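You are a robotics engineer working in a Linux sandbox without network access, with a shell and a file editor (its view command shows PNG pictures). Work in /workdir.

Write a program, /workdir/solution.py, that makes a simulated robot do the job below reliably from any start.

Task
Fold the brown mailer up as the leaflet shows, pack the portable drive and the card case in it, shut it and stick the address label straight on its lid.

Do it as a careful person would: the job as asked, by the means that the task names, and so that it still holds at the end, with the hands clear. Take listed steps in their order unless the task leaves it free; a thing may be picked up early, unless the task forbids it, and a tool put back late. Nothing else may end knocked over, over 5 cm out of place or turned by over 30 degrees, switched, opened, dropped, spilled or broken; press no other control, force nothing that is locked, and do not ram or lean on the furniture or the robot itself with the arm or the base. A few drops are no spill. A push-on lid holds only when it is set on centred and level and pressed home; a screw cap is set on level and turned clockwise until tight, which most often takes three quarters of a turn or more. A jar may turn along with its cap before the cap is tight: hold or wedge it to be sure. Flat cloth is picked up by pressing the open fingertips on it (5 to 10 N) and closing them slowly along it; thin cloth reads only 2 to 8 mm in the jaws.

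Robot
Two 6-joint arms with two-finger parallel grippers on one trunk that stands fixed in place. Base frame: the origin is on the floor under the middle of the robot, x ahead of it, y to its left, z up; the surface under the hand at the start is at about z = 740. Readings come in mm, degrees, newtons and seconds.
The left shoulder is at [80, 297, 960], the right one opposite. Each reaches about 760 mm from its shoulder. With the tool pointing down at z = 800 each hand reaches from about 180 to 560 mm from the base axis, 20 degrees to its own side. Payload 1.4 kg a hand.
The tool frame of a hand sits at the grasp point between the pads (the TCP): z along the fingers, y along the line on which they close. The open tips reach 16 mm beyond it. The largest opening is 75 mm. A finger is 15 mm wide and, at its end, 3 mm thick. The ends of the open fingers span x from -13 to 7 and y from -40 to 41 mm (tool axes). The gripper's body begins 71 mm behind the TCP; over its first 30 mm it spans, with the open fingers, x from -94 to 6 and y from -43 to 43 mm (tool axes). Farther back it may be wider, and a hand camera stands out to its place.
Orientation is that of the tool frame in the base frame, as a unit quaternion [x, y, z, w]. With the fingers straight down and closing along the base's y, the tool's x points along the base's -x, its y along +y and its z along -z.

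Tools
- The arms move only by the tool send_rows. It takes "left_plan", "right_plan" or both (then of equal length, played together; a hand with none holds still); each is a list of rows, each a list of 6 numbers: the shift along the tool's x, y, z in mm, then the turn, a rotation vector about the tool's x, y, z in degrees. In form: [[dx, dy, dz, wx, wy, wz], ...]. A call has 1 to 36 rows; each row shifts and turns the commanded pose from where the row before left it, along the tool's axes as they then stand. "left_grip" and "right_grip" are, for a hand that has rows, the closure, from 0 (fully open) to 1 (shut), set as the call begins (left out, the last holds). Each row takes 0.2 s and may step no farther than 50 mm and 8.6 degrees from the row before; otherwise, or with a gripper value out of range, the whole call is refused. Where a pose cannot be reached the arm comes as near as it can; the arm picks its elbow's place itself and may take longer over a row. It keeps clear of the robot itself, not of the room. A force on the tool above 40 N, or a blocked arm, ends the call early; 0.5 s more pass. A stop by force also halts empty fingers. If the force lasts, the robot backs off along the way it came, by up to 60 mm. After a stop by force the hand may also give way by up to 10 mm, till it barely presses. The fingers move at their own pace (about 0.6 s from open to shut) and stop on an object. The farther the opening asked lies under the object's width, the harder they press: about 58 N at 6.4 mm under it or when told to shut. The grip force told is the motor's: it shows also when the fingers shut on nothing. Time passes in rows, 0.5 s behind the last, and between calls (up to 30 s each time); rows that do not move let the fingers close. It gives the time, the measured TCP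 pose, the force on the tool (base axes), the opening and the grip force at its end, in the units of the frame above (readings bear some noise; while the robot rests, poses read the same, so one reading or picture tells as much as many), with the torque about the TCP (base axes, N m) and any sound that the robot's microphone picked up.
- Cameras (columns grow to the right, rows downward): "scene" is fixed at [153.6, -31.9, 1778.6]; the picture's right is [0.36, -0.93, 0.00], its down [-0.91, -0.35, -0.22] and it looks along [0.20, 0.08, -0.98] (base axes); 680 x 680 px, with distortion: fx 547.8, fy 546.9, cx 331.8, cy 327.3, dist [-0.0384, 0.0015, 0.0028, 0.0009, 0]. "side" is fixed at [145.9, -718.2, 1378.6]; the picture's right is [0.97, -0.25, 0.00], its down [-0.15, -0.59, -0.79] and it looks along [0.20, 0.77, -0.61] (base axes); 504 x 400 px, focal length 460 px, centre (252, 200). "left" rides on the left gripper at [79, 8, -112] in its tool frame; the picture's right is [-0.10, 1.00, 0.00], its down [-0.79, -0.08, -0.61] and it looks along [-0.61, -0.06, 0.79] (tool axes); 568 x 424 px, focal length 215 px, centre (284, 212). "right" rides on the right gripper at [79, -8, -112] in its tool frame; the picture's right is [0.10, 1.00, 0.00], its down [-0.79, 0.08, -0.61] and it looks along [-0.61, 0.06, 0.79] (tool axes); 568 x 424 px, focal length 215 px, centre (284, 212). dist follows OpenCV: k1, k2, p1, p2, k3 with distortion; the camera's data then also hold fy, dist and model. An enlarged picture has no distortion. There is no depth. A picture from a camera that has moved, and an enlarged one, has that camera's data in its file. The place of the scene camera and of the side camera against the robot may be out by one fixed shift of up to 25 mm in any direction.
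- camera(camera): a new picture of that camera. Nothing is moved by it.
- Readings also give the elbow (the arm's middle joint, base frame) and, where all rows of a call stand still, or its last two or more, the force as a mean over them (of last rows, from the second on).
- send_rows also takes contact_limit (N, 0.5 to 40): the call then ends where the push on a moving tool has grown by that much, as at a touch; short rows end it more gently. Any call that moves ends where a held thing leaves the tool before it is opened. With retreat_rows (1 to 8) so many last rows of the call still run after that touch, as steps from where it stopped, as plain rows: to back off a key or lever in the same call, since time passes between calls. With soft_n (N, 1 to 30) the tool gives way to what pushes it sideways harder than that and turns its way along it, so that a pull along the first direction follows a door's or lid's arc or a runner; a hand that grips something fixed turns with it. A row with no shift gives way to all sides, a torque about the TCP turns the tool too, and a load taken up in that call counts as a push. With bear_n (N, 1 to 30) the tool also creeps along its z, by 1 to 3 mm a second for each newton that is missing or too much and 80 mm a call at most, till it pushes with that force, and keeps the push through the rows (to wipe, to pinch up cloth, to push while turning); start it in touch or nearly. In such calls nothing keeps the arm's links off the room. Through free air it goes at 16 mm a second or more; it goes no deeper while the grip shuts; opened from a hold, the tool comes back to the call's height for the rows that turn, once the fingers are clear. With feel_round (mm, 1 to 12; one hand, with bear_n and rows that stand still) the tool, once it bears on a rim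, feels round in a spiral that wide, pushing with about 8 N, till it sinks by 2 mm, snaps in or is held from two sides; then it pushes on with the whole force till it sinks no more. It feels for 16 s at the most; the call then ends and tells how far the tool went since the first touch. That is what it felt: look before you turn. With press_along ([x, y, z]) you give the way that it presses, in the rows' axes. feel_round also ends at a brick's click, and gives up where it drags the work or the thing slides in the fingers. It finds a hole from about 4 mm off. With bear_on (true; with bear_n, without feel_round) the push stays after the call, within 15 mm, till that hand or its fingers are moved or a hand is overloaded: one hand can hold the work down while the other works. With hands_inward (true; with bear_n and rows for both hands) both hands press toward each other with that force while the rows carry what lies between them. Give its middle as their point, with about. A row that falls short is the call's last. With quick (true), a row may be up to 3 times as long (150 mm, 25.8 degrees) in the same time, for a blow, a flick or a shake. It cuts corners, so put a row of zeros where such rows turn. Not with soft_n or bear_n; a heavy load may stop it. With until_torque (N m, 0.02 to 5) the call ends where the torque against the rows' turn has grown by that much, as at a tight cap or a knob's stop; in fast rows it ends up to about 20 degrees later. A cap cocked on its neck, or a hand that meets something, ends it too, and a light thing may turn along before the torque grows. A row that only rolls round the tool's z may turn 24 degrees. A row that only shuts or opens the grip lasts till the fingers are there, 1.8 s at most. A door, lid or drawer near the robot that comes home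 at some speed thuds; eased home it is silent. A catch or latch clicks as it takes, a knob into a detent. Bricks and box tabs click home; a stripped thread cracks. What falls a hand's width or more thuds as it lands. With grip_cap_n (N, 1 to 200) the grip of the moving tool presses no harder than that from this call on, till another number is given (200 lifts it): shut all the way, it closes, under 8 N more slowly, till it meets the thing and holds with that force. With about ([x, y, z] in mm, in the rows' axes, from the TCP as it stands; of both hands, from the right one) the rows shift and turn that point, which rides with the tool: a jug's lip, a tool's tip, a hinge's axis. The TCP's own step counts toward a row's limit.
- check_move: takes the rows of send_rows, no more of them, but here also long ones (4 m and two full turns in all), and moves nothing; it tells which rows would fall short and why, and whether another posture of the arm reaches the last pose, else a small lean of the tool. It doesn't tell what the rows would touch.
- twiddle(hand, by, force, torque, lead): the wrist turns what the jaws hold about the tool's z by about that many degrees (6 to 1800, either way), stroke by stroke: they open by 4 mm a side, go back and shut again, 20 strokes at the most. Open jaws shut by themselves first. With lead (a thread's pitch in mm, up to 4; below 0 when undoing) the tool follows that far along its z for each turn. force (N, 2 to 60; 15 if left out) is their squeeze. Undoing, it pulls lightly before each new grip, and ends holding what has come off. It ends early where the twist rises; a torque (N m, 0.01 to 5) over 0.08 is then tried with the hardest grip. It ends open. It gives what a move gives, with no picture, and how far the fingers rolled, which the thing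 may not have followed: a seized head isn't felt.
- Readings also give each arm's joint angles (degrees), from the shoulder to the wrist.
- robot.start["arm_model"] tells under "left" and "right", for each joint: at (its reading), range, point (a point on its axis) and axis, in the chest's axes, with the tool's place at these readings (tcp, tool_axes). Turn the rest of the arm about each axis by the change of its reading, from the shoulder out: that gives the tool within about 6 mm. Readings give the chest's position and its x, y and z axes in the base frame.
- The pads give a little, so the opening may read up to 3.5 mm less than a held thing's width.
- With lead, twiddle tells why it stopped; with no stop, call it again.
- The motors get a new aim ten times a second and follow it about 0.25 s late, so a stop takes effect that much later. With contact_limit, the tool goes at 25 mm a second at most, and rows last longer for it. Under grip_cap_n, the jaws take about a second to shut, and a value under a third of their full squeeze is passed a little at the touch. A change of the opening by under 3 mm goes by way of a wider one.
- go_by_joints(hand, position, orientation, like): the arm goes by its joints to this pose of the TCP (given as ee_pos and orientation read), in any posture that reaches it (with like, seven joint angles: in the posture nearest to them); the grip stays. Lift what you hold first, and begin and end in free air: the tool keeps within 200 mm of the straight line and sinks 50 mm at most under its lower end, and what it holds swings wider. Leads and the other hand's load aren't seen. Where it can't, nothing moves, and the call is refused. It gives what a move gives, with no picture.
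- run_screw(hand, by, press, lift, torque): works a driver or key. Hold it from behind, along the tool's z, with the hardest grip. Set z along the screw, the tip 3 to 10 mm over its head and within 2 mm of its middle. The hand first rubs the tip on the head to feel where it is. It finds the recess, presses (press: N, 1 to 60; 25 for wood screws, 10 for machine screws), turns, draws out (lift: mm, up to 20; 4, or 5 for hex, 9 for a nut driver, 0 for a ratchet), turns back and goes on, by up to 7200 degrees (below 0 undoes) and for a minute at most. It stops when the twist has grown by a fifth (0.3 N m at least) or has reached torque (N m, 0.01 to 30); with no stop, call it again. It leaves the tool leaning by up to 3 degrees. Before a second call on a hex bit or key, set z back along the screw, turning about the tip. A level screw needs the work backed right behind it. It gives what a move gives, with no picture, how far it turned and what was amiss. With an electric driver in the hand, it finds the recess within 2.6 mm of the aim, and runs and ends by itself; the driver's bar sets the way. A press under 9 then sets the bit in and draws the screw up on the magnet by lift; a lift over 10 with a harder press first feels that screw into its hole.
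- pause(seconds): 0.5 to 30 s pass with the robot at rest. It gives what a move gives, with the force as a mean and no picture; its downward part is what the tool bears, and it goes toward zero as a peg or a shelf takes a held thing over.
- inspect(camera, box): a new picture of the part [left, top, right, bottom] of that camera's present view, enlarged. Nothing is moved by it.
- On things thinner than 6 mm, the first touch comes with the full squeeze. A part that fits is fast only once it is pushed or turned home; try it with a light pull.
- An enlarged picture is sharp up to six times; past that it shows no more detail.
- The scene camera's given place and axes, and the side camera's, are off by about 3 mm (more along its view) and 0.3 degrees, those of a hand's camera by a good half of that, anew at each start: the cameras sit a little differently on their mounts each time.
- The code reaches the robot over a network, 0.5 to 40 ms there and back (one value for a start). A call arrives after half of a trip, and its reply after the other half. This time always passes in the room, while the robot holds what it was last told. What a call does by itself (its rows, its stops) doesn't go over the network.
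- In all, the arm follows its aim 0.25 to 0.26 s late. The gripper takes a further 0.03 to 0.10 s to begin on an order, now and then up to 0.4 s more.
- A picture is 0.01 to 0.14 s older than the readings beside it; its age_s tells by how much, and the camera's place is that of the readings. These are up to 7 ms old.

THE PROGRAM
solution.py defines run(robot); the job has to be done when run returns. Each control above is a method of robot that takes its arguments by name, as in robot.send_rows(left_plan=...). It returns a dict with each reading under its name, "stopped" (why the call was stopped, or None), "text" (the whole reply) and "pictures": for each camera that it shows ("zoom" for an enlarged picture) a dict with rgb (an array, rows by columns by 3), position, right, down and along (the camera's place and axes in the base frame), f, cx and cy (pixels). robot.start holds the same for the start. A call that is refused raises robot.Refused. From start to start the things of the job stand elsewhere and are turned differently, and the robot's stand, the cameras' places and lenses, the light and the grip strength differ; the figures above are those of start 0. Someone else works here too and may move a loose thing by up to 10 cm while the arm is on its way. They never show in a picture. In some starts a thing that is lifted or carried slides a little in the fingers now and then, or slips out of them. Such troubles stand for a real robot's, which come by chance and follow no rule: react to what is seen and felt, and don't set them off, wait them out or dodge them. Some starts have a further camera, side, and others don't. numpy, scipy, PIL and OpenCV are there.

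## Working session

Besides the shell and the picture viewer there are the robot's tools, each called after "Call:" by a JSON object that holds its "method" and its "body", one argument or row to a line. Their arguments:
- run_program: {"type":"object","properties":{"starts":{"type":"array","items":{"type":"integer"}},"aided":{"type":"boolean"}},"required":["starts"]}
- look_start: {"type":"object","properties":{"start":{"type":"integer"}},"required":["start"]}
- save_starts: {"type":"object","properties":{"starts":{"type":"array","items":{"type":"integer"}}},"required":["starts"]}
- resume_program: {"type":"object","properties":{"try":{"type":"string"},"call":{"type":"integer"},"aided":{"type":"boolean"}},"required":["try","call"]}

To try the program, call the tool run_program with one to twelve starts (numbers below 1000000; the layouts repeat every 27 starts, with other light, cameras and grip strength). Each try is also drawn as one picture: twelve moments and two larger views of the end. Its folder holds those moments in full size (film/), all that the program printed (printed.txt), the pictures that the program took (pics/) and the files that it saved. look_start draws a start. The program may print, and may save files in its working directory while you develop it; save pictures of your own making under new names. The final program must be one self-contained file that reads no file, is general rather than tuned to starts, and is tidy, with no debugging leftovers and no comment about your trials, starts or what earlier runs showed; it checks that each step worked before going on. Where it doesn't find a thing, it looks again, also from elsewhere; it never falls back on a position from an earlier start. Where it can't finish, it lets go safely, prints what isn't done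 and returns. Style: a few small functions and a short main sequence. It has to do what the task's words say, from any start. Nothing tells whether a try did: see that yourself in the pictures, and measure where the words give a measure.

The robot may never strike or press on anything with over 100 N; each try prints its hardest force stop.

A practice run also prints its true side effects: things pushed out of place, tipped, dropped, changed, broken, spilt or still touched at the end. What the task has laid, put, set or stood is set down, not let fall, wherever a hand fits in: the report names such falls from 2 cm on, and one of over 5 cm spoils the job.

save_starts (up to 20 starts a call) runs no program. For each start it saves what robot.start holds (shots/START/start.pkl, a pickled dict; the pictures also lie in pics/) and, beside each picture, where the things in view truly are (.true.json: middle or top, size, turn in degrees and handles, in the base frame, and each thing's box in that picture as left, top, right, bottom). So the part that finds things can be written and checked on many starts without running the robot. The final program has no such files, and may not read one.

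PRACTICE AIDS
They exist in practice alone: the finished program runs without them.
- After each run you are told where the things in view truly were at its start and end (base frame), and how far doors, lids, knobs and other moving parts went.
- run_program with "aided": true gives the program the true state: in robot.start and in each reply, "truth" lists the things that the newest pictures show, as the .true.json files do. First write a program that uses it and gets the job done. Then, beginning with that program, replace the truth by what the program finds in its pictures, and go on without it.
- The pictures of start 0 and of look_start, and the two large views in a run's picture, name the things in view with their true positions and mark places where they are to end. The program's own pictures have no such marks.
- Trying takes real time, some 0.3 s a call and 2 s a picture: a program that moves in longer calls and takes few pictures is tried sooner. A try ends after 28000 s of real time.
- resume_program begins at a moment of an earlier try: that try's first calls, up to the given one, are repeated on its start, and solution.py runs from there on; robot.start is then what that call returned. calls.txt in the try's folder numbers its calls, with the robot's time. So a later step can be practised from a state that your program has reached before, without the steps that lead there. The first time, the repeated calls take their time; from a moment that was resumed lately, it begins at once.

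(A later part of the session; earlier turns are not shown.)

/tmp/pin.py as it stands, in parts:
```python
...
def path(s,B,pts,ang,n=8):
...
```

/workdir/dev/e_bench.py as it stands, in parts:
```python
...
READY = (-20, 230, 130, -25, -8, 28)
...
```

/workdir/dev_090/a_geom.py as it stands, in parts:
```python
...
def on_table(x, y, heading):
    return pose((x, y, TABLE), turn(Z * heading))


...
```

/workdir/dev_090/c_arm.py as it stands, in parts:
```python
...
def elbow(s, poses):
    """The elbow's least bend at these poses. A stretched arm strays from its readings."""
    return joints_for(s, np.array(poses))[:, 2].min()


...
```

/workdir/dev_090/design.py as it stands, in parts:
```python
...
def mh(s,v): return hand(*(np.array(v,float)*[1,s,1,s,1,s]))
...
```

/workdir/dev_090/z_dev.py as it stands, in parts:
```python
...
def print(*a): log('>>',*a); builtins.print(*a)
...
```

```bash
cd /workdir && cat dev/e_bench.py; sed -n 1,110p dev/f_fold.py
```

```text
# ---------------------------------------------------------------- the bench

READY = (-20, 230, 130, -25, -8, 28)
PINS = {1: (-13, 32, -95, -19, 12), -1: (-15, 32, 0, -34, 14)}
LOOKOUTS = ((290, 390, 230), (450, 290, 210), (330, 150, 230))
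PRESS, TRIES, EASY = 20.0, 4, 1.0


def go(rig, s, *places, **options):
    rig.move({s: [rig.at(s, *place) for place in places]}, **options)


def dwell(rig, seconds):
    """A fold that is held sets further."""
    rig.reply = rig.robot.pause(seconds=seconds)
    rig.clicks += rig.reply["text"].count("click")


def aside(rig, s, place=READY):
    """A pose beside the mailer, however that is turned."""
    u, v, z, heading, lean_x, lean_y = place
    x, y = rig.mailer[:2, 3]
    T = hand(max(x, 350) + u, s * max(s * y + v, -60), TABLE + z, s * heading, lean_x, s * lean_y)
    return rig.within_reach(s, unstretched(s, T))


def step_aside(rig, place):
    rig.move({s: [aside(rig, s, place)] for s in HAND})
    rig.settle(*HAND)


def see(rig, *guesses, moved=4.0, crease=None):
    """Takes both hands aside and looks at the mailer; from other places too, till it is made out."""
    for place in (READY, (-70, 190, 190, 0, -10, 25), (0, 270, 200, -70, -10, 30)):
        if attempt(rig, step_aside, place) and rig.look([1, -1, "scene"], *guesses, moved=moved, crease=crease):
            return
    raise Stuck("the mailer cannot be made out")


def locate(rig, thing, hands, finder):
    """Looks for a thing from one place after another."""
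    for x, y, z in LOOKOUTS:
        rig.move({s: [rig.within_reach(s, hand(x, s * y, TABLE + z, 0, -10, 0))] for s in hands})
        for camera in ("scene", *hands):
            share, place = finder(rig.view(camera)); say(rig, thing, camera, share, place)
            if share > FOUND:
                rig.places[thing] = vec(*place)
                return rig.places[thing]
    raise Stuck(f"the {thing} is nowhere to be seen")


def locate_loose(rig, thing):
    s, place, spans = (-1, (470, -400, 0), (230, 220, 48)) if thing == "label" else (1, (430, 230, 0), (300, 280, 90))
    locate(rig, thing, [s], lambda view: find_block(view, thing, place, spans))


def calibrate(rig):
    """Shows the flat mailer to each hand's camera from several sides."""
    for s in HAND:
        rig.move({-s: [aside(rig, -s, (-20, 330, 170, -60, 0, 10))], s: [aside(rig, s)]}, grip=1)
        for i, place in enumerate(((-20, 120, 120, -90, 0, 25), (70, 70, 100, 0, -25, 0),
                                   (-10, 10, 100, -45, 0, 0), (30, 60, 100, 50, 0, 10))):
            rig.move({s: [aside(rig, s, place)]})
            rig.look([s, "scene"], moved=2 if i else FAR)
    see(rig)


def survey(rig):
    rig.mean[FAULTS["mailer"]] = locate(rig, "mailer", HAND, lambda view: find_blank(view, rig.angles))
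    calibrate(rig)
    locate(rig, "leaflet", HAND, find_leaflet)
    for thing in THINGS:
        locate_loose(rig, thing)


# For each part of the work: how far ahead and to the right of the mailer's middle it needs room.
ROOM = {"flat": ((310, 155), (75, 270)), "walls": ((85, 262),), "right side": ((125, 345), (105, 392)),
        "packing": ((215, 175),), "lid": ((215, 175),), "label": ((70, 190),)}


def station(rig, work):
    """Where the mailer should lie for this work: in both arms' reach, clear of the leaflet and the label's feeder."""
    far, middle, _ = rig.places["leaflet"]
    x = {"flat": np.clip(385, far - 372, far - 312), "walls": min(408, far - 205), "right side": min(400, far - 205),
         "packing": 370 + np.clip(4.5 * heading_of(rig.mailer), 0, 60), "lid": min(370, far - 238), "label": 490}[work]
    y = np.clip(middle + 40, -100, -25) if work == "flat" else -25
    feeder = apply(on_table(*rig.places["label"]), corners(np.linspace(-45, 97, 20), np.linspace(-60, 60, 17), [0]))
    for ahead, aside in ROOM[work]:
        y = feeder[feeder[:, 0] < x + ahead, 1].max(initial=y - aside) + aside
    askew = np.clip(heading_of(rig.mailer), -11, 1)
    return on_table(x, y, {"packing": askew, "lid": askew, "label": 12}.get(work, 0))


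def plant(rig, s, x, y, *lean, height=3, grip=1.0, force=PRESS):
    """Presses the fingertips on the card, or on what lies on it up to this height."""
    go(rig, s, (x, y, 110, *lean), (x, y, height + 22, *lean), grip=grip, grip_cap_n=200)
    rig.rests[s] = rig.touch(s, rig.at(s, x, y, height, *lean), lowest=-6 - height), TIP
    rig.move({s: [rig.bearing(s, force)]}, step=12)


def hold_down(rig, s, *place, **options):
    plant(rig, s, *place, **options)
    confirm(rig, -s)


def confirm(rig, camera):
    before = rig.mailer
    rig.look([camera, "scene"])
    need(np.linalg.norm((rig.mailer - before)[:2, 3]) < 10, "the mailer has been moved")


def let_up(rig, s, height=110):
    T, _ = rig.rests.pop(s)
    rig.move({s: [T, raised(T, 12)]}, step=10)
    rig.move({s: [raised(T, height)]})
    rig.settle(s)


def halfway(start, goal):
    """A place on the mailer's way that keeps it off the label's feeder."""
    return on_table(min(start[0, 3], goal[0, 3]), max(start[1, 3], goal[1, 3]), (heading_of(start) + heading_of(goal)) / 2)


def turnable(rig):
    return all(rig.angles["outer", s] < 15 for s in HAND)


def tow(rig, goals, slack):
    """Takes fingertips that bear on the card to these poses; the aims run ahead by as much as friction demands."""
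    leads = {s: apply(rig.aimed(s), TIP) - apply(rig.where(s), TIP) for s in goals}
    for _ in range(14):
        rig.move({s: [pose(leads[s]) @ goals[s] if s in goals else aside(rig, s)] for s in HAND}, step=10)
        shorts = {s: rig.short(s, T) * (1, 1, 0) for s, T in goals.items()}
        if np.linalg.norm(list(shorts.values()), axis=1).max() < slack:
            break
        for s, short in shorts.items():
            leads[s] = np.clip(leads[s] + short + 0.3 * (rig.load(s) - 9) * Z, -60, 60)


def drag(rig, goal):
    """Slides the mailer along under the fingertips, which cling to it better than the table does.
    Turning it takes both hands, on the side flaps."""
    ahead = np.clip(370 - min(rig.mailer[0, 3], goal[0, 3]), 0, 100) * (rig.angles["back"] < 10)
    spots = {s: (ahead, 140, -90, 0, 15) for s in HAND} if turnable(rig) else {1: PINS[1]}
    for s, spot in spots.items():
        plant(rig, s, *spot, force=9)
    tips = {s: apply(inv(rig.mailer) @ rig.where(s), TIP) * (1, s, 1) for s in spots}
    for place, slack in ((halfway(rig.mailer, goal), 20), (goal, 3)):
        rig.mean[FAULTS["mailer"]] = *place[:2, 3], heading_of(place)
        tow(rig, {s: rig.at(s, *tips[s], *spot[2:]) for s, spot in spots.items()}, slack)
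    rig.rests.update({s: (rig.where(s), TIP) for s in spots})
    rig.move({s: [rig.bearing(s, 5)] for s in spots}, step=8)
    for s in spots:
        let_up(rig, s)


def lies_at(rig, goal, slack=12.0):
    off = inv(goal) @ rig.mailer
    return np.hypot(*off[:2, 3]) < slack and abs(heading_of(off)) < slack / 3


def bring(rig, work, mover=drag, slack=12.0):
    for tries_left in range(TRIES, -1, -1):
        goal = station(rig, work)
        if mover is drag and not turnable(rig):
            goal = pose(goal[:3, 3], rig.mailer[:3, :3])
        if lies_at(rig, goal, slack if tries_left else 2 * slack):
            return
        need(tries_left, "the mailer cannot be slid to where there is room", Beaten)
        attempt(rig, mover, goal)
        see(rig, moved=FAR)


def withdraw(rig):
    """Lets go of the card and takes the hands back the way their fingers point, then up; or else straight up."""
    for s in sorted(HAND, key=lambda s: s in rig.rests):
        rig.rests.pop(s, None)
        for back in (60, 0, 0):
            with suppress(Stuck):
                opening = max(rig.opening(s) + 12, 50 * (rig.opening(s) > 7))
                if apply(rig.where(s), TIP)[2] < TABLE + 250 and opening < 72:
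                    rig.move({s: [rig.where(s)]}, grip=1 - opening / 75, grip_cap_n=200, wait=3)
                T = rig.where(s) @ pose((0, 0, -back))
                rig.move({s: [T, raised(T, max(TABLE + 130 - apply(T, TIP)[2], 0))]}, step=15)
                rig.settle(s)
                break


def attempt(rig, action, *arguments):
    """Runs an action; where it gets stuck, frees the hands. Tells whether it ran to its end."""
    try:
        action(rig, *arguments)
        return True
    except Stuck as reason:
        print(f"Backing off, as {reason}."); peek(rig, 'stuck')
        withdraw(rig)
        return False


# ---------------------------------------------------------------- the drive and the card case

def footprint(thing, place):
    length, width = THINGS[thing][0][:2]
    return apply(on_table(*place), corners(np.linspace(-0.5, 0.5, 5) * length, np.linspace(-0.5, 0.5, 3) * width, [0]))


def zones(rig, thing):
    """Outlines of where a loose thing must not lie: where the mailer and the hands will go, the leaflet,
    the other thing, and beyond the bench's edges."""
    far, middle, _ = rig.places["leaflet"]
    flat, parts = station(rig, "flat"), []
    blank = np.vstack([apply(folded(rig.angles)[name], panel[3]) for name, panel in PANELS.items()])
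    parts.append(apply(rig.mailer, blank))
    if rig.angles["back"] < 20:
        parts = [np.vstack([apply(T, blank) for T in (rig.mailer, halfway(rig.mailer, flat), flat)]),
                 apply(flat, corners((150, 245), (0, 255), [0]))]
    parts += [corners((0, 500), (-900, 900), [0]), corners((far - 20, 1200), (-900, middle + 255), [0]),
              corners((far + 90, 1200), (-900, 900), [0]), corners((0, 1200), (middle + 485, 1200), [0])]
    parts += [footprint(other, rig.places[other]) for other in SLOTS if other != thing]
    return [cv2.convexHull(np.float32(part[:, :2])) for part in parts]


def clearance(outlines, thing, place):
    return min(-cv2.pointPolygonTest(outline, (x, y), True)
               for outline in outlines for x, y, _ in footprint(thing, place))


def grasp_on(place, way):
    """The left hand across a thing that lies at this place."""
    flip, lean, tilt = way
    return on_table(*place) @ turned(flip) @ hand(0, 0, 6 + abs(tilt) / 6, 0, lean, tilt)


def way_for(rig, places, leans):
    """A way to grasp that the arm can take at the first place and keep, without its tilt, at the others;
    and the room that it leaves, which a stretched elbow brings down to EASY."""
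    def room_of(way):
        grasps = [grasp_on(places[0], way)] + [grasp_on(place, (0, way[1], 0)) for place in places[1:]]
        poses = [raised(T, height) for T in grasps for height in (0, 55)]
        return min(rig.room(1, poses, 75), np.interp(elbow(1, poses), (16, 52, 64), (0, EASY, 5)))

    return roomiest([(flip, lean, tilt) for tilt in (0, -7, 7, -14, 14) for lean in leans for flip in (0, 180)], room_of, 5)


def sight(rig, thing, goal, leans):
    """Hovers over a thing till it is seen twice in the same place. Returns the grasp and its lean."""
    for looks in range(2 * TRIES):
        place = rig.places[thing]
        way, ease = way_for(rig, [place, goal], leans)
        need(ease > 0, f"the {thing} lies out of reach")
        T = grasp_on(place, way)
        over = [raised(rig.aimed(1), max(TABLE + 100 - rig.aimed(1)[2, 3], 0)), raised(T, 90)]
        rig.move({1: over * bool(np.linalg.norm(rig.short(1, T)[:2]) > 20) + [raised(T, 55 - 10 * (looks % 2))]}, grip=0)
        rig.settle(1)
        view = rig.view(1)
        share, seen = max((find_block(view, thing, place, spans) for spans in ((12, 12, 12), (120, 120, 90))), key=first); say(rig, thing, 1, share, seen)
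        if share < FOUND:
            locate_loose(rig, thing)
            continue
        rig.places[thing] = vec(*seen[:2], place[2] + wrap(seen[2] - place[2], 180))
        if looks and np.abs(rig.places[thing] - place).max() < 5:
            return grasp_on(rig.places[thing], way), way[1]
    raise Stuck(f"the {thing} is not where it was seen")


def set_down(rig, thing, end):
    """Lowers a held thing till it stands, and lets it go."""
    rig.touch(1, end, start=apply(rig.where(1), TIP)[2] - apply(end, TIP)[2] - 3, stride=3, carrying=True)
    rig.grip(1, 1 - (THINGS[thing][0][1] + 8) / 75); say(rig, 1, 'set')
    rig.move({1: [raised(rig.where(1), 30)]}, step=10)


def carry(rig, thing, goal, leans, way_in):
    """Picks a thing up and sets it down at the goal; way_in(pose at the goal) gives the waypoints to it."""
    T, lean = sight(rig, thing, goal, leans)
    width = THINGS[thing][0][1]
    rig.reach(1, raised(T, 20), grip=max(1 - (width + 20) / 75, 0), step=15)
    rig.touch(1, raised(rig.aimed(1), -20), start=12, lowest=-1, stride=3)
    need(rig.short(1, T)[2] > -7, f"a finger came down on the {thing}")
    rig.grip(1, 1, force=30); say(rig, 1, 'gripped')
    need(abs(rig.opening(1) - width) < 5, f"the jaws missed the {thing}")
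    end = grasp_on(goal, (0, lean, 0))
    try:
        rig.move({1: [raised(T, 30), *way_in(end)]}, step=20, carrying=True)
    except Stuck:
        if rig.opening(1) > width - 6 and "left the tool" not in rig.reply["text"]:
            set_down(rig, thing, raised(rig.where(1), end[2, 3] - rig.where(1)[2, 3]))
        raise
    rig.places[thing] = vec(*goal)
    need(rig.opening(1) > width - 6, f"the {thing} slipped out of the jaws")
    set_down(rig, thing, end)


def out_of_the_way(rig, thing):
    place = rig.places[thing]
    return clearance(zones(rig, thing), thing, place) > 5 and way_for(rig, [place], PACKING_LEANS)[1] > EASY


def set_aside(rig, thing):
    """Moves a thing to the far left of the bench, lying as it will be packed."""
    outlines, middle = zones(rig, thing), rig.places["leaflet"][1]
    places = [(x, y, 0) for x in range(540, 700, 10) for y in middle + np.arange(150, 470, 10)]
    goal = max(places, key=lambda place: min(clearance(outlines, thing, place), 20) + place[1] / 100
               - max(np.hypot(place[0] - 60, place[1] - 300) - 500, 0) / 8); say(rig, thing, 'goal', clearance(outlines, thing, goal), goal)
    leans = (-28, -40, -50, -15, 0, 12, 25)
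    if way_for(rig, [rig.places[thing], goal], leans)[1] <= 0:
        goal = (340, rig.places[thing][1], 0)
    carry(rig, thing, goal, leans, lambda end: [raised(end, 30), raised(end, 16)])
    sight(rig, thing, goal, PACKING_LEANS)


def clear_bench(rig):
    for thing in sorted(SLOTS, key=lambda thing: -rig.places[thing][0]) * TRIES:
        if not out_of_the_way(rig, thing) and not attempt(rig, set_aside, thing):
            locate_loose(rig, thing)
    see(rig)


# ---------------------------------------------------------------- folding the walls

def fold(rig, name, least, action, *outcomes):
    """Repeats an action on a crease till it is seen to rest at this angle at least. The outcomes are the likely angles.
    For a crease on one side, the action is told the side."""
    panel, *side = [name] if isinstance(name, str) else name
    for _ in range(TRIES + 2):
        if rig.angles[name] >= least:
            return
        attempt(rig, action, *side)
        see(rig, *outcomes, {name: rig.angles[name]}, moved=8, crease=name)
    need(rig.angles[name] >= least - 6, f"the mailer's {panel} crease springs back", Beaten)


def scoop(rig, s, x, crease, edge, most, pushes):
    """Bends a flat flap up to this angle: one pad, nearly upright, slides along the table to its edge,
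    pushes on it and takes it along. The pushes are the forces at the start and at the end."""
    length, push = edge - crease, pushes[0]
    lean, _ = roomiest((-20, -25, -30, -35, -40), lambda lean: elbow(s, [rig.at(s, x, edge - 30, 20, 0, lean, 7)]), 66)

    def pad(angle, out=0.0, up=0.0):
        place = (x, crease + length * cosd(angle) + out, length * sind(angle) + up)
        return rig.at(s, *place, 0, lean, 7) @ pose((0, -30 * s, 0))

    rig.move({s: [unstretched(s, pad(0, 30, 100)), pad(0, 6, 50), pad(0, 6, 20)]}, grip=1 - 60 / 75)
    level = (rig.touch(s, pad(0, 6, 2)) - pad(0, 6))[2, 3]; say(rig, s, 'touched', pad(0, 0, level))
    counter = {-s: [rig.bearing(-s, PRESS + 1, (0, -push / 2))]}
    rig.move({s: [rig.pushing(s, pad(0, 0, level), (0, -push, -6))], **counter}, step=8); say(rig, s, 'at edge', pad(0, 0, level))
    for angle, step in ((0, 1.5), (2, 1.5), (4, 1.5), (7, 2), (12, 3), (20, 3.5), (30, 3.5), (38, 3.5), (most, 3.5)):
        T, push = pad(angle, 0, level), np.interp(angle, (20, most), pushes)
        rig.move({s: [rig.pushing(s, T, (0, -push, 2 * (angle > 5) - angle / 12))]}, step=step); say(rig, s, str(angle), T)
        if np.linalg.norm(rig.short(s, T)[:2]) > 1.6 * push:
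            break
    dwell(rig, 3)
    way_out = [pad(max(angle, 20)), pad(40, 20), pad(40, 30, 20), unstretched(s, pad(10, 30, 90))]
    rig.move({s: way_out, -s: [rig.bearing(-s, PRESS)]}, step=15)


def lift_wing(rig, s):
    """Bends a wing of the lid up; the left one is the handle for raising the front and the back wall."""
    bring(rig, "flat")
    hold_down(rig, -s, 180, 35, -40, -28, 26)
    scoop(rig, s, 195, WING, 141, 50, (15, 15))
    let_up(rig, -s)


def tipped_panels(tipped, back, wing):
    """The panels' poses while the blank is tipped up round the front wall's crease."""
    poses = folded({"back": back, ("wing", 1): wing})
    return {name: about(vec(-DEPTH, 0, HALF), -Y * tipped) @ T for name, T in poses.items()}


def on_wing(rig, tipped, back, wing, swivel):
    """The pose that holds the left wing at these angles; the pads swivel on it, so that the arm can follow."""
    T = rig.mailer @ tipped_panels(tipped, back, wing)["wing", 1] @ beside_card(1, (197, 117, HALF), swivel)
    return rig.within_reach(1, T, T[:3, 1], 3)


def beside_card(s, point, swivel):
    """A tool pose in a flat panel's frame: the pads parallel to the card, the fingers coming in from side s."""
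    return pose(point, turn(Z * swivel * s) @ turn(-X * 90 * s) @ DOWN)


def wing_stage(back, most=38):
    """How the wing is held while the back wall stands at this angle."""
    backs = (0, 15, 30, 45, 60, 75, 90, 105, 120, 135, 150, 160)
    wing = np.interp(back, backs, (38, 34, 32, 28, 22, 12, 0, -10, -15, -22, -30, -30))
    return 0, back, min(wing, most), np.interp(back, backs, (22, 15, 8, -2, -15, -27, -37, -38, -38, -38, -40, -34))


def carry_wing(rig, stages):
    rig.move({1: [on_wing(rig, *stage) for stage in stages]}, step=20)


def swing_wing(rig, stages, forces):
    """Bends a wall's crease by the wing. The hand pushes harder where it lags, and gives way along the lid."""
    extra = out = 0.0
    for stage, force in zip(stages, forces):
        along, _, across = tipped_panels(*stage[:3])["lid"][:3, :3].T
        T = on_wing(rig, *stage)
        rig.move({1: [rig.pushing(1, pose(rig.mailer[:3, :3] @ along * out) @ T, (force + extra) * across)]}, step=14); say(rig, 1, '%.0f %.0f push %.1f out %.1f' % (*stage[:2], force + extra, out), T)
        extra = np.clip(extra + 0.12 * rig.short(1, T) @ rig.mailer[:3, :3] @ across, -force, 2.5)
        out += 0.3 * (rig.felt(1) @ along - 1.5)


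def pinch_wing(rig):
    """Comes at the wing's edge with open jaws and shuts them. Returns the back wall's angle."""
    back, wing = rig.angles["back"] + rig.angles["lid"] / 2, rig.angles["wing", 1]
    if back < 20:
        T = raised(on_wing(rig, *wing_stage(0)) @ pose((0, -7, 0)), 3)
        slope = max(wing - 20, 0)
        beside = pose(rig.mailer[:3, :3] @ vec(0, cosd(slope), sind(slope)) * 50) @ T
    else:
        along, T = (on_wing(rig, 0, back, angle, wing_stage(back)[3]) for angle in (wing, wing + 15))
        T = pose(along[:3, 3], T[:3, :3])
        beside = rig.within_reach(1, pose(-45 * along[:3, 2]) @ T, T[:3, 1], 3)
    rig.move({1: [raised(beside, 60 * (back < 20)), beside]}, grip=0.6 if back < 20 else 0.45)
    rig.move({1: [T]}, step=10); tr(rig, 1, 'at wing')
    rig.grip(1, 1, force=15); say(rig, 1, 'pinched')
    return back


def leave_wing(rig):
    rig.move({1: [rig.aimed(1) @ pose((0, -7, 0))]}, step=2, grip=0.6)
    rig.move({1: [rig.aimed(1) @ pose((0, 0, -60))]}, step=20)


def tip_front(rig):
```

```bash
cd /workdir && cat /tmp/view.py; cat /tmp/pin.py; cat mk.sh; cat build.py; cat dev/mock.py
```

```text
__name__='x'; exec(open('/tmp/pin.py').read())
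def cam(s,T,w,other):
    R=T[:3,:3]; v=View.__new__(View); ax=np.array([[-0.1*s,1,0],[-0.79,-0.08*s,-0.61],[-0.61,-0.06*s,0.79]]).T
    v.T=T@pose((79,8*s,-112),Rotation.from_matrix(ax).as_matrix()); v.f=vec(215,215); v.centre=vec(284,212); v.dist=np.zeros(5); v.clear=np.ones((424,568),np.float32)
    v.hide(arm_parts(s,T,w)[:6],5); v.hide(arm_parts(-s,other,0),5); v.hide([CHEST],5); return v
names=list(PANELS)
def counts(s,B,P,w=0):
    T=B@mh(s,P); v=cam(s,T,w,B@mh(-s,(*PINS[-s][:2],16,*PINS[-s][2:]))); out=[]
    for wing,back in ((10,91),(100,85)):
        poses=folded({**base,'back':back,'lid':0,('wing',s):wing,('wing',-s):101*(s<0)}); eye=apply(inv(B),v.T[:3,3])
        for cuts in (False,True):
            parts=outline_points(poses,eye,cuts)
            if not len(parts[0]): out.append(0); continue
            px=v.project(apply(B,place_parts(parts,poses))); ok=(parts[0]==names.index(('wing',s)))
            for d in ((0,0),(6,0),(-6,0),(0,6),(0,-6)): ok&=v.sample(v.clear,(px+d)[None])[0]>.99
            out.append(int(ok.sum()))
    return out
Bs=[on_table(345,-22,2),on_table(372,-22,-10)]
s=int(sys.argv[1])
for P,w in ((READY,42),(READY,0)): print(P,w,[counts(s,B,P,w) for B in Bs])
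res=[]; rng=np.random.default_rng(1); import time; t=time.time()
while time.time()-t<70:
    P=tuple(int(x) for x in rng.uniform((-60,170,110,-100,-35,0),(80,280,220,40,15,65))//5*5)
    Ts=[B@mh(s,P) for B in Bs]
    if room(s,Ts)<8 or elbow(s,Ts)<50: continue
    if apply(inv(Bs[0])@Ts[0],hand_cloud(s,0))[:,2].min()<105: continue
    c=[counts(s,B,P) for B in Bs]; res.append((min(min(a[0]+.5*a[1],a[2]+.5*a[3]) for a in c),P,c))
print(len(res))
for r in sorted(res,reverse=True)[:12]: print(r)
exec(open('/workdir/dev/design.py').read())
base={('outer',1):90,('outer',-1):90,('top',1):81,('top',-1):81,('inner',1):99,('inner',-1):99,'front':86,'flap':57}
for e in ('front ear','back ear'): base.update({(e,1):90,(e,-1):90})
def path(s,B,pts,ang,n=8):
    worst={}
    for a,b in zip(pts,pts[1:]):
        for t in np.linspace(0,1,n):
            v=np.array(a)*(1-t)+np.array(b)*t; T=B@mh(s,v); d=clearance(s,T,B,ang,0,tip=10); d['room']=room(s,[T])
            for k,x in d.items():
                k=k if isinstance(k,str) else nm(k)
                if x<worst.get(k,(99,))[0]: worst[k]=(x,v[:3].round().tolist())
    return ' | '.join('%s %.0f@%s'%(k,v[0],v[1]) for k,v in sorted(worst.items(),key=lambda kv:kv[1][0])[:5] if k!='table' and k!='floor')
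if __name__=='__main__':
  for x in (347,370):
   B=on_table(x,-22,-2)
   for back,lid in ((84,2),(91,2)):
    ang={**base,'back':back,'lid':lid}
    for s in (-1,1):
        P=PINS[s]; a={**ang,('wing',1):101*(s>0)}
        print(x,back,s,path(s,B,[BY_BOX,(*P[:2],110,*P[2:]),(*P[:2],16,*P[2:])],a))
#!/bin/bash
cd /workdir; python3 dev/mock.py $(seq 0 13) > /tmp/m1.txt 2>&1 & cd /workdir; python3 dev/mock.py $(seq 14 26) > /tmp/m2.txt 2>&1; wait; cat /tmp/m1.txt /tmp/m2.txt | sed 's/ s, [0-9]* calls, [0-9]* pics//; s/stick_label\/take_label: feederr [3-7];\?//' | grep -v '^ *$' | cut -c1-${1:-420}
"""build.py [until=N] [trace=0] [from=RUN:START/CK] [exp=name]: development build; build.py final: the program alone"""
import sys,glob,pickle,re
core=''.join(open(f).read() for f in sorted(glob.glob('/workdir/dev/[a-h]_*.py')))
if sys.argv[1:]==['final']: open('/workdir/solution.py','w').write(re.sub(r'; (tr|ck|say|peek|keep)\(.*','',core))
else:
    o=dict(a.split('=') for a in sys.argv[1:]); res={}
    for item in filter(None,o.get('from','').split(',')):
        r,c=item.split('/'); r,st=(r.split(':')+[''])[:2]
        d=glob.glob('/workdir/runs/%03d_start%s'%(int(r),st or '*'))[0]; res[st]=f'{d}/ck_{c}.pkl'; k=pickle.load(open(res[st],'rb')); print('resume',d.split('/')[-1],'call',k['n'],'job',k['job'])
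    open('/workdir/solution.py','w').write(core+f'\nRESUMES={res!r}\nUNTIL={o.get("until",99)}\nMAXFAIL={o.get("fails",3)}\nTRACE={o.get("trace",1)}\n'+open('/workdir/dev/z_dev.py').read()+(open(f'/workdir/dev/{o["exp"]}.py').read() if 'exp' in o else ''))
"""mock.py starts...: kinematic dry run of solution.py: catches python errors, joint limits and near misses"""
import sys,pickle,numpy as np,os,copy
from scipy.spatial import cKDTree
src=open('/workdir/solution.py').read(); G={}; os.makedirs('/tmp/mock',exist_ok=True); os.chdir('/tmp/mock'); exec(compile(src,'solution.py','exec'),G); globals().update({k:v for k,v in G.items() if not k.startswith('__') and k!='print'})
exec(open('/workdir/dev/util.py').read())
d=open('/workdir/dev/design.py').read(); exec(d[d.index('from scipy.spatial import ConvexHull'):d.index('def clearance')]); NH={}
VERB=os.environ.get('V','')
def cloud(s,T,w):
    P=apply(T,hand_cloud(s,int(round(w/15))*15)[::4]); NH[s]=len(P)
    return np.vstack([P,link_cloud(s,T)[::3]])
def boxdist(P,T,lo,hi): Q=apply(inv(T),P); return np.linalg.norm(np.maximum(np.maximum(Q-hi,lo-Q),0),axis=1).min()
class Mock:
    class Refused(Exception): pass
    def __init__(m,START):
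        m.start=pickle.load(open(f'/workdir/shots/{START}/start.pkl','rb')); m.B,seen=shot_truth(START); m.start['truth']=list(seen.values())
        m.places={k:vec(*seen[n]['centre'][:2],seen[n]['yaw']+o) for k,n,o in (('drive','portable drive',0),('card case','card case',0),('label','address label',90))}
        m.places['leaflet']=vec(*find_leaflet(View(m.start['pictures']['scene']))[1]); m.places['mailer']=vec(*m.B[:2,3],heading_of(m.B))
        m.r=dict(m.start); m.r['text']=''; m.r.pop('pictures',None); m.t=0; m.near={}
        m.T={s:pose(m.r[h+'_ee_pos'],Rotation.from_quat(m.r[h+'_orientation']).as_matrix()) for s,h in HAND.items()}; m.n=0
    def out(m):
        for s,h in HAND.items(): m.r[h+'_ee_pos']=m.T[s][:3,3].tolist(); m.r[h+'_orientation']=Rotation.from_matrix(m.T[s][:3,:3]).as_quat().tolist()
        return dict(m.r)
    def send_rows(m,**k):
        n=max(len(v) for a,v in k.items() if a.endswith('plan')); assert n<=36; m.t+=n*.2+.5; m.n+=1; worst={}
        names=[f.name for f in traceback.extract_stack() if f.filename=='solution.py']
        for i in range(n):
            for s,h in HAND.items():
                if h+'_grip' in k: m.r[h+'_grip_width']=75*(1-k[h+'_grip'])
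                if k.get('grip_cap_n')==30 and h=='left': m.r[h+'_grip_width']=THINGS[m.thing][0][1]
                if h+'_plan' in k:
                    r=np.array(k[h+'_plan'][i]); m.check(r,names)
                    m.T[s]=m.T[s]@pose(r[:3],turn(r[3:]))
            if i%2 and i<n-1: continue
            C={s:cloud(s,m.T[s],m.r[HAND[s]+'_grip_width']) for s in HAND}
            d={'hands':cKDTree(C[1]).query(C[-1],distance_upper_bound=30)[0].min()}
            for s in HAND:
                if HAND[s]+'_plan' not in k: continue
                c=HAND[s][0]; P=C[s][:NH[s]]; d['slab'+c]=np.linalg.norm(np.maximum(np.c_[P[:,0]-150,abs(P[:,1])-400,P[:,2]-897],0),axis=1).min(); d['room'+c]=joint_room(s,[m.T[s]])[0]*4+4
                if 'E' in VERB and i==n-1: d['elbow'+c]=joints_for(s,m.T[s][None])[0][2]-58
                far=np.linalg.norm(P-m.T[s][:3,3],axis=1)>60; d['table'+c]=P[far,2].min()-740
                if 'take_label' not in names or i==0: d['feeder'+c]=boxdist(C[s],on_table(*m.places['label']),vec(-45+24*('take_label' in names),-60,0),vec(97,60,77))
                d['leaflet'+c]=boxdist(C[s],on_table(*m.places['leaflet'])@pose(R=turn(Y*14)),vec(0,-209,0),vec(5,209,315))
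                if not {'carry','calibrate'}&set(names) and 'label' in m.rig.places:
                    for t in SLOTS:
                        if t in m.rig.places and np.linalg.norm(m.rig.places[t][:2]-m.rig.mailer[:2,3])>80 and t not in m.packed: z=vec(*THINGS[t][0][:2],0)/2; d[t+c]=boxdist(C[s],on_table(*m.rig.places[t]),-z,z+(0,0,18))+4
                if 'P' in VERB and not {'carry_wing','drag','push','leave_wing','roll_side','latch_side','sweep_side'}&set(names):
                    Q=apply(inv(m.rig.mailer),np.vstack([P[np.linalg.norm(P-m.T[s][:3,3],axis=1)>35],C[s][NH[s]:]])); kk,v=min(((a,v.min()) for a,v in panel_dist(Q,m.rig.angles).items()),key=lambda kv:kv[1]); d[nm(kk)+c]=v+4
            for a,v in d.items(): worst[a]=min(worst.get(a,1e9),v)
        where='/'.join([n for n in names if n not in ('call','play','move','go','run','attempt','fold','<lambda>','reach','grip')][-2:])
        for a,v in worst.items():
            if v<(12 if VERB else 7): m.near[where,a]=min(m.near.get((where,a),99),v)
        return m.out()
    def check(m,r,names):
        if np.linalg.norm(r[:3])>50 or np.linalg.norm(r[3:])>8.6: m.near['/'.join(names[-5:-2]),'ROW']=np.linalg.norm(r[3:])
    def camera(m,camera): m.n+=1; return {'pictures':{camera:m.start['pictures'].get(camera,m.start['pictures']['scene'])},'text':''}
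    def inspect(m,camera,box): m.n+=1; return {'pictures':{'zoom':m.start['pictures']['scene']},'text':''}
    def pause(m,seconds): m.t+=seconds; return dict(m.out(),text='click')
def fake_look(rig,cameras,*guesses,**k):
    m.rig=rig; m.n+=len(cameras); m.pics+=len(cameras); rig.angles.update((guesses or [{}])[0]); rig.views=[]; return True
def fake_block(view,thing,place,spans,lift=0):
    m.thing=thing; m.pics+=1
    if lift==2.5: m.packed.add(thing)
    if spans[0]==0: return 0.,vec(*place)
    return 1.,(m.places[thing] if spans[0]>200 else vec(*place))
def init(rig,robot,_i=G['Rig'].__init__): _i(rig,robot); m.rig=rig
def wrapdrag(f):
    def drag(rig,goal):
        a=rig.mean[44:47].copy(); b=vec(*goal[:2,3],heading_of(goal)); m.drags.append(b.round().astype(int).tolist()); poses=folded(rig.angles); P=on_panels(poses,*RIM[:2])
        for t in np.linspace(0.1,1,10):
            H=halfway(rig.mailer,goal); h=vec(*H[:2,3],heading_of(H)); Q=apply(on_table(*(a+(h-a)*2*t if t<.5 else h+(b-h)*(2*t-1))),P)
            for nme,v in (('feeder',boxdist(Q,on_table(*m.places['label']),vec(-21,-60,0),vec(97,60,77))),('leaflet',boxdist(Q,on_table(*m.places['leaflet'])@pose(R=turn(Y*14)),vec(0,-209,0),vec(5,209,315))),*[(t_,boxdist(Q,on_table(*rig.places[t_]),-vec(*THINGS[t_][0][:2],0)/2,vec(*THINGS[t_][0][:2],36)/2)) for t_ in SLOTS if t_ not in m.packed]):
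                if v<7: kk='blank%d@%.1f'%(len(m.drags),t),nme; m.near[kk]=min(m.near.get(kk,99),v)
        return f(rig,goal)
    return drag
G['Rig'].__init__=init; G['Rig'].touch=lambda rig,s,T,*a,**k:(rig.move({s:[T]}),T)[1]; G['Rig'].look=fake_look; G['Rig'].view=lambda *a,**k:type('V',(),{'hide':lambda *a:0})(); G['MOCK']=True
G['find_block']=fake_block; G['find_blank']=lambda *a:(1,m.places['mailer']); G['find_leaflet']=lambda *a:(1,m.places['leaflet'])
G['bring'].__defaults__=(wrapdrag(G['drag']),)+G['bring'].__defaults__[1:]
if 'H' in os.environ:
    def spin(rig): rig.mean[46]=float(os.environ['H'])
    G['JOB']=G['JOB'][:5]+(('spin',spin),)+G['JOB'][5:]
if 'I' in os.environ:
    _fl=fake_look
    def fake_look(rig,cameras,*guesses,**k):
        g=[{n:(float(os.environ['I']) if a==15 and n[0]=='inner' else a) for n,a in x.items()} for x in guesses]; return _fl(rig,cameras,*g,**k)
    G['Rig'].look=fake_look
_need=G['need']; G['need']=lambda c,r,*a:_need(c or 'slipped off the finger' in r,r,*a)
for START in map(int,sys.argv[1:]):
    m=Mock(START); m.pics=0; m.packed=set(); m.drags=[]; G['JOBI']=0; G['print']=lambda *a:print('  !!',*a) if not a[0].startswith('done') else None
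    parks=[]; _say=G['say']; G['say']=lambda rig,s,tag='',*more: parks.append('%s %d,%d c%d'%(s[0],*more[1][:2],more[0])) if tag=='goal' else None
    G['run'](m); print('start %d: %.0f s, %d calls, %d pics'%(START,m.t,m.n,m.pics),parks,m.drags)
    by={}
    for (w,a),v in m.near.items(): by.setdefault(w,[]).append('%s %.0f'%(a,v))
    if by: print('   ','; '.join('%s: %s'%(w,', '.join(v)) for w,v in by.items()))
```

```bash
cd /workdir && cat > /tmp/pv.py <<'E'
__name__='x'; exec(open('/tmp/pin.py').read())
for x,h in ((340,2),(372,-10),(360,-5)):
  B=on_table(x,-22,h)
  for s in (1,-1):
    for wing,back in ((10,91),(100,85)):
      ang={**base,'back':back,'lid':0,('wing',s):wing,('wing',-s):101*(s<0)}
      for P in ((-20,180,200,20,-15,5),(-50,210,175,35,-10,0),(-20,180,205,5,-15,0)):
        print(x,s,wing,P,'elbow %.0f'%elbow(s,[B@mh(s,P)]),path(s,B,[READY,P],ang))
E
python3 /tmp/pv.py; cat dev/z_dev.py | head -110
```

```text
340 1 10 (-20, 180, 200, 20, -15, 5) elbow 114 room 18@[-20.0, 230.0, 130.0] | slab 74@[-20.0, 230.0, 130.0] | wL 85@[-20.0, 194.0, 180.0]
340 1 10 (-50, 210, 175, 35, -10, 0) elbow 123 room 18@[-20.0, 230.0, 130.0] | slab 74@[-20.0, 230.0, 130.0] | wL 95@[-20.0, 230.0, 130.0]
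340 1 10 (-20, 180, 205, 5, -15, 0) elbow 109 room 18@[-20.0, 230.0, 130.0] | slab 74@[-20.0, 230.0, 130.0] | wL 84@[-20.0, 201.0, 173.0] | flap 98@[-20.0, 180.0, 205.0]
340 1 100 (-20, 180, 200, 20, -15, 5) elbow 114 room 18@[-20.0, 230.0, 130.0] | slab 74@[-20.0, 230.0, 130.0]
340 1 100 (-50, 210, 175, 35, -10, 0) elbow 123 room 18@[-20.0, 230.0, 130.0] | slab 74@[-20.0, 230.0, 130.0]
340 1 100 (-20, 180, 205, 5, -15, 0) elbow 109 room 18@[-20.0, 230.0, 130.0] | slab 74@[-20.0, 230.0, 130.0]
340 -1 10 (-20, 180, 200, 20, -15, 5) elbow 115 room 23@[-20.0, 230.0, 130.0] | wR 85@[-20.0, 201.0, 170.0] | slab 89@[-20.0, 230.0, 130.0]
340 -1 10 (-50, 210, 175, 35, -10, 0) elbow 122 room 22@[-24.0, 227.0, 136.0] | slab 89@[-20.0, 230.0, 130.0] | wR 95@[-20.0, 230.0, 130.0]
340 -1 10 (-20, 180, 205, 5, -15, 0) elbow 111 room 23@[-20.0, 230.0, 130.0] | wR 84@[-20.0, 201.0, 173.0] | slab 89@[-20.0, 230.0, 130.0] | flap 98@[-20.0, 180.0, 205.0]
340 -1 100 (-20, 180, 200, 20, -15, 5) elbow 115 room 23@[-20.0, 230.0, 130.0] | slab 89@[-20.0, 230.0, 130.0]
340 -1 100 (-50, 210, 175, 35, -10, 0) elbow 122 room 22@[-24.0, 227.0, 136.0] | slab 89@[-20.0, 230.0, 130.0]
340 -1 100 (-20, 180, 205, 5, -15, 0) elbow 111 room 23@[-20.0, 230.0, 130.0] | slab 89@[-20.0, 230.0, 130.0]
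372 1 10 (-20, 180, 200, 20, -15, 5) elbow 98 room 33@[-20.0, 180.0, 200.0] | wL 85@[-20.0, 194.0, 180.0]
372 1 10 (-50, 210, 175, 35, -10, 0) elbow 106 room 33@[-50.0, 210.0, 175.0] | wL 95@[-20.0, 230.0, 130.0]
372 1 10 (-20, 180, 205, 5, -15, 0) elbow 94 room 30@[-20.0, 180.0, 205.0] | wL 84@[-20.0, 201.0, 173.0] | flap 98@[-20.0, 180.0, 205.0]
372 1 100 (-20, 180, 200, 20, -15, 5) elbow 98 room 33@[-20.0, 180.0, 200.0]
372 1 100 (-50, 210, 175, 35, -10, 0) elbow 106 room 33@[-50.0, 210.0, 175.0]
372 1 100 (-20, 180, 205, 5, -15, 0) elbow 94 room 30@[-20.0, 180.0, 205.0]
372 -1 10 (-20, 180, 200, 20, -15, 5) elbow 116 room 15@[-20.0, 230.0, 130.0] | slab 66@[-20.0, 230.0, 130.0] | wR 85@[-20.0, 201.0, 170.0]
372 -1 10 (-50, 210, 175, 35, -10, 0) elbow 125 room 15@[-20.0, 230.0, 130.0] | slab 66@[-20.0, 230.0, 130.0] | wR 95@[-20.0, 230.0, 130.0]
372 -1 10 (-20, 180, 205, 5, -15, 0) elbow 111 room 15@[-20.0, 230.0, 130.0] | slab 66@[-20.0, 230.0, 130.0] | wR 84@[-20.0, 201.0, 173.0] | flap 98@[-20.0, 180.0, 205.0]
372 -1 100 (-20, 180, 200, 20, -15, 5) elbow 116 room 15@[-20.0, 230.0, 130.0] | slab 66@[-20.0, 230.0, 130.0]
372 -1 100 (-50, 210, 175, 35, -10, 0) elbow 125 room 15@[-20.0, 230.0, 130.0] | slab 66@[-20.0, 230.0, 130.0]
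372 -1 100 (-20, 180, 205, 5, -15, 0) elbow 111 room 15@[-20.0, 230.0, 130.0] | slab 66@[-20.0, 230.0, 130.0]
360 1 10 (-20, 180, 200, 20, -15, 5) elbow 106 room 31@[-20.0, 216.0, 150.0] | wL 85@[-20.0, 194.0, 180.0]
360 1 10 (-50, 210, 175, 35, -10, 0) elbow 114 room 29@[-29.0, 224.0, 143.0] | wL 95@[-20.0, 230.0, 130.0]
360 1 10 (-20, 180, 205, 5, -15, 0) elbow 101 room 30@[-20.0, 180.0, 205.0] | wL 84@[-20.0, 201.0, 173.0] | flap 98@[-20.0, 180.0, 205.0]
360 1 100 (-20, 180, 200, 20, -15, 5) elbow 106 room 31@[-20.0, 216.0, 150.0]
360 1 100 (-50, 210, 175, 35, -10, 0) elbow 114 room 29@[-29.0, 224.0, 143.0]
360 1 100 (-20, 180, 205, 5, -15, 0) elbow 101 room 30@[-20.0, 180.0, 205.0]
360 -1 10 (-20, 180, 200, 20, -15, 5) elbow 116 room 18@[-20.0, 230.0, 130.0] | slab 75@[-20.0, 230.0, 130.0] | wR 85@[-20.0, 201.0, 170.0]
360 -1 10 (-50, 210, 175, 35, -10, 0) elbow 124 room 18@[-20.0, 230.0, 130.0] | slab 75@[-20.0, 230.0, 130.0] | wR 95@[-20.0, 230.0, 130.0]
360 -1 10 (-20, 180, 205, 5, -15, 0) elbow 111 room 18@[-20.0, 230.0, 130.0] | slab 75@[-20.0, 230.0, 130.0] | wR 84@[-20.0, 201.0, 173.0] | flap 98@[-20.0, 180.0, 205.0]
360 -1 100 (-20, 180, 200, 20, -15, 5) elbow 116 room 18@[-20.0, 230.0, 130.0] | slab 75@[-20.0, 230.0, 130.0]
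360 -1 100 (-50, 210, 175, 35, -10, 0) elbow 124 room 18@[-20.0, 230.0, 130.0] | slab 75@[-20.0, 230.0, 130.0]
360 -1 100 (-20, 180, 205, 5, -15, 0) elbow 111 room 18@[-20.0, 230.0, 130.0] | slab 75@[-20.0, 230.0, 130.0]


# ================================================================ development harness
import sys, pickle, os, glob, time, traceback, builtins
np.set_printoptions(precision=1, suppress=True, linewidth=200)
LOGF=open('log.txt','w',buffering=1); T0=time.time()
def log(*a): builtins.print(*a,file=LOGF)
def print(*a): log('>>',*a); builtins.print(*a)
SHORT={'front wall':'front','back wall':'back','lid':'lid','tuck flap':'flap'}
for _s,_n in ((1,'left '),(-1,'right ')):
    SHORT.update({_n+'front ear':('front ear',_s),_n+'back ear':('back ear',_s),_n+'lid wing':('wing',_s),_n+'outer wall':('outer',_s),_n+'wall top':('top',_s),_n+'inner wall':('inner',_s)})
def nm(k): return k if isinstance(k,str) else ''.join(w[0] for w in k[0].split())+('L' if k[1]>0 else 'R')
def caller():
    return '/'.join([f.name for f in traceback.extract_stack() if f.name in globals() and f.name not in ('run','attempt','fold','go','caller','log','say','tr','peek','report','dev_look','dev_see','see','confirm','dev_attempt','_attempt')][-2:])
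class Counter:
    def __init__(s,robot,n=0): s.r=robot; s.n=n; s.start=robot.start; s.Refused=robot.Refused; s.truth={}; s.fresh={}
    def __getattr__(s,name):
        f=getattr(s.r,name)
        def call(**kw):
            r=f(**kw); s.n+=1
            for l in r.get('text','').split('\n'):
                if name not in ('camera','inspect') and not l.startswith(('time_s','left_','right_','chest','left joints allow','right joints allow','truth','stops so far')) and 'mean' not in l and l.strip(): log('  TXT',s.n,caller(),l[:200])
            if 'left_wrist_force' in r and max(np.linalg.norm(r[h+'_wrist_force']) for h in ('left','right'))>35: log('  F',s.n,caller(),*[np.round(r[h+'_wrist_force']).astype(int) for h in ('left','right')])
            if r.get('pictures'):
                for t in r.get('truth',[]): s.truth[t['name']]=t; s.fresh[t['name']]=t
            return r
        return call
def true_angles(d): return {SHORT[k[13:]]:t['now'] for k,t in d.items() if k[13:] in SHORT and 'now' in t}
def report(rig,tag='',share=None):
    R=rig.robot; ta=true_angles(R.fresh); m=R.fresh.get('brown mailer'); R.fresh={}; last=R.__dict__.setdefault('last',{})
    wrong=lambda k: share is not None and k in ta and abs(ta[k]-rig.angles[k])>3.5
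    keys=[k for k in ta if wrong(k) or abs(ta[k]-last.get(k,0))>2.5]; last.update({k:ta[k] for k in keys})
    log(R.n,tag,'' if share is None else 'q%.2f'%share,'' if not m else 'box %.0f %.0f %.0f err %.0f %.0f %.0f%s'%(*rig.mean[44:47],*(rig.mean[44:46]-m['centre'][:2]),wrap(rig.mean[46]-m['yaw']-90,180),' TILT%s'%m['tilt'] if m['tilt']>0 else ''),' '.join(('%s=%.0f(seen %.0f)'%(nm(k),ta[k],rig.angles[k]) if wrong(k) else '%s=%.0f'%(nm(k),ta[k])) for k in keys),'' if ta or share is None else ' '.join('%s~%.0f'%(nm(k),a) for k,a in rig.angles.items() if abs(a)>3))
def overlay(rig,v):
    im=v.rgb[...,::-1].astype(np.float32); im=np.clip(im*110/im.mean(),0,255).astype(np.uint8)
    poses=folded(rig.angles); T=inv(v.T)@rig.mailer
    for n,p in PANELS.items():
        P=apply(T@poses[n],p[3])
        if P[:,2].min()>10: cv2.polylines(im,[(np.clip(v.pixels(P),-5000,5000)*16).astype(np.int32)],True,(0,255,0),1,cv2.LINE_AA,4)
    cs,_=cv2.findContours((v.clear<.5).astype(np.uint8),cv2.RETR_LIST,cv2.CHAIN_APPROX_SIMPLE); cv2.drawContours(im,cs,-1,(0,0,255),1)
    return im
def state(rig):
    d={k:v for k,v in rig.__dict__.items() if k not in ('robot','views')}; d['n']=rig.robot.n; d['truth']=rig.robot.truth; d['job']=globals().get('JOBI',0)
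    d['scene']={k:(v.shape if k=='rgb' else v) for k,v in rig.scene.__dict__.items() if k not in ('log','warmth','light','clear')}; d['reply']={k:v for k,v in rig.reply.items() if k!='pictures'}
    return d
_view=Rig.view
def dev_view(rig,*a,**k):
    v=_view(rig,*a,**k); v.n=rig.robot.n
    if not globals().get('MOCK'):
        im=v.rgb[...,::-1].astype(np.float32); cv2.imwrite('r%04d_%s.jpg'%(v.n,v.camera),np.clip(im*110/im.mean(),0,255).astype(np.uint8))
    return v
Rig.view=dev_view
_look=Rig.look
def dev_look(rig,cameras,*a,**kw):
    before=pickle.dumps(state(rig)); ok=_look(rig,cameras,*a,**kw); ta=true_angles(rig.robot.fresh); m=rig.robot.fresh.get('brown mailer'); report(rig,'look '+caller(),rig.share)
    for v in rig.views: cv2.imwrite('o%04d_%s.jpg'%(v.n,v.camera),overlay(rig,v))
    if ta: pickle.dump(dict(before=before,a=a,kw=kw,ta=ta,m=m,caller=caller(),views=[{k:(cv2.imencode('.png',x)[1] if k=='rgb' else np.packbits(x>.5) if k=='clear' else x) for k,x in v.__dict__.items() if k not in ('log','warmth','light')} for v in rig.views]),open('look%04d.pkl'%rig.robot.n,'wb'))
    return ok
Rig.look=dev_look
_see=see
def see(rig,*a,**k):
    _see(rig,*a,**k); ck(rig)
def keep(rig,views,share): rig.views,rig.share=views,share
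def peek(rig,tag='',cams=('scene',)):
    if globals().get('MOCK'): return
    for c in cams: rig.view(c,apply(rig.mailer,(20,0,40)),300)
    report(rig,tag)
def say(rig,s,tag='',*more):
    if isinstance(s,str):
        t=[t for k,t in rig.robot.truth.items() if s in k and k.count(' ')<2]
        return log(rig.robot.n,s,tag,'%.2f'%more[0],np.array(more[1]),'true',t and (t[0]['centre'],t[0]['yaw']))
    if globals().get('MOCK'): return
    v=hand_values(inv(rig.mailer)@rig.where(s))*[1,s,1,s,1,s]; a=hand_values(inv(rig.mailer)@rig.aimed(s))*[1,s,1,s,1,s]; I=lambda x:' '.join('%.0f'%y for y in x)
    if more: return log(rig.robot.n,' ',tag,'short','%.1f %.1f %.1f'%tuple(rig.short(s,more[0])@rig.mailer[:3,:3]*[1,s,1]),'F',I(rig.felt(s)),'other',I(rig.felt(-s)))
    log(rig.robot.n,tag,HAND[s][0],'at',I(v),'lag',I((a-v)[:3]),'F',I(rig.felt(s)),'w',rig.opening(s))
def tr(rig,s,tag):
    if globals().get('MOCK') or not TRACE: return
    peek(rig,'  %s F%s w%s'%(tag,[int(rig.load(k)) for k in HAND],[rig.opening(k) for k in HAND]),[s])
def ck(rig,name=None):
    if not globals().get('MOCK'): pickle.dump(state(rig),open('ck_%s.pkl'%(name or rig.robot.n),'wb'))
def load_rig(robot):
    RESUME=None
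    if robot.start.get('time_s',1)>0 and not globals().get('MOCK'):
        m=re.search(r'start(\d+)',os.getcwd()); RESUME=RESUMES[m[1]] if len(RESUMES)>1 else list(RESUMES.values())[0]
    if not RESUME:
        rig=Rig(Counter(robot)); rig.robot.truth={t['name']:t for t in robot.start.get('truth',[])}; return rig
    global JOBI
    d=pickle.load(open(RESUME,'rb')); JOBI=d.pop('job'); rig=Rig.__new__(Rig); rig.robot=Counter(robot,d.pop('n')); rig.robot.truth=d.pop('truth'); rig.__dict__.update(d); rig.packed=rig.packed if isinstance(rig.packed,set) else set(SLOTS) if rig.packed else set(); rig.rests={k:(T,TIP if (p==TIP).all() else BAR) for k,(T,p) in rig.rests.items()}
    rig.scene=View.__new__(View); rig.scene.__dict__.update(d['scene']); rig.scene.rgb=np.zeros(rig.scene.rgb,np.uint8); return rig
JOBI=0; FAILS=[0]
_withdraw=withdraw
def withdraw(rig):
    FAILS[0]+=1
    if FAILS[0]>MAXFAIL and not globals().get('MOCK'): raise Beaten('dev: too many failures')
    _withdraw(rig)
def run(robot):
    global JOBI
    rig=load_rig(robot)
    for JOBI in range(JOBI,min(len(JOB),UNTIL)):
        what,step=JOB[JOBI]; log('==',JOBI,what,rig.robot.n,'t=%.0f real %.0f cpu %.0f'%(rig.reply['time_s'],time.time()-T0,time.process_time())); ck(rig,'job%d'%JOBI)
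        try: need(any(attempt(rig,step) for _ in range(TRIES)),'step stuck',Beaten)
        except (Stuck,Beaten) as reason: peek(rig,'end'); print('Not done:',what,reason,'call',rig.robot.n,'real %.0f'%(time.time()-T0)); return
    JOBI+=1; ck(rig,'job%d'%JOBI); print('done: calls %d t=%.0f real %.0f cpu %.0f'%(rig.robot.n,rig.reply['time_s'],time.time()-T0,time.process_time()))
```

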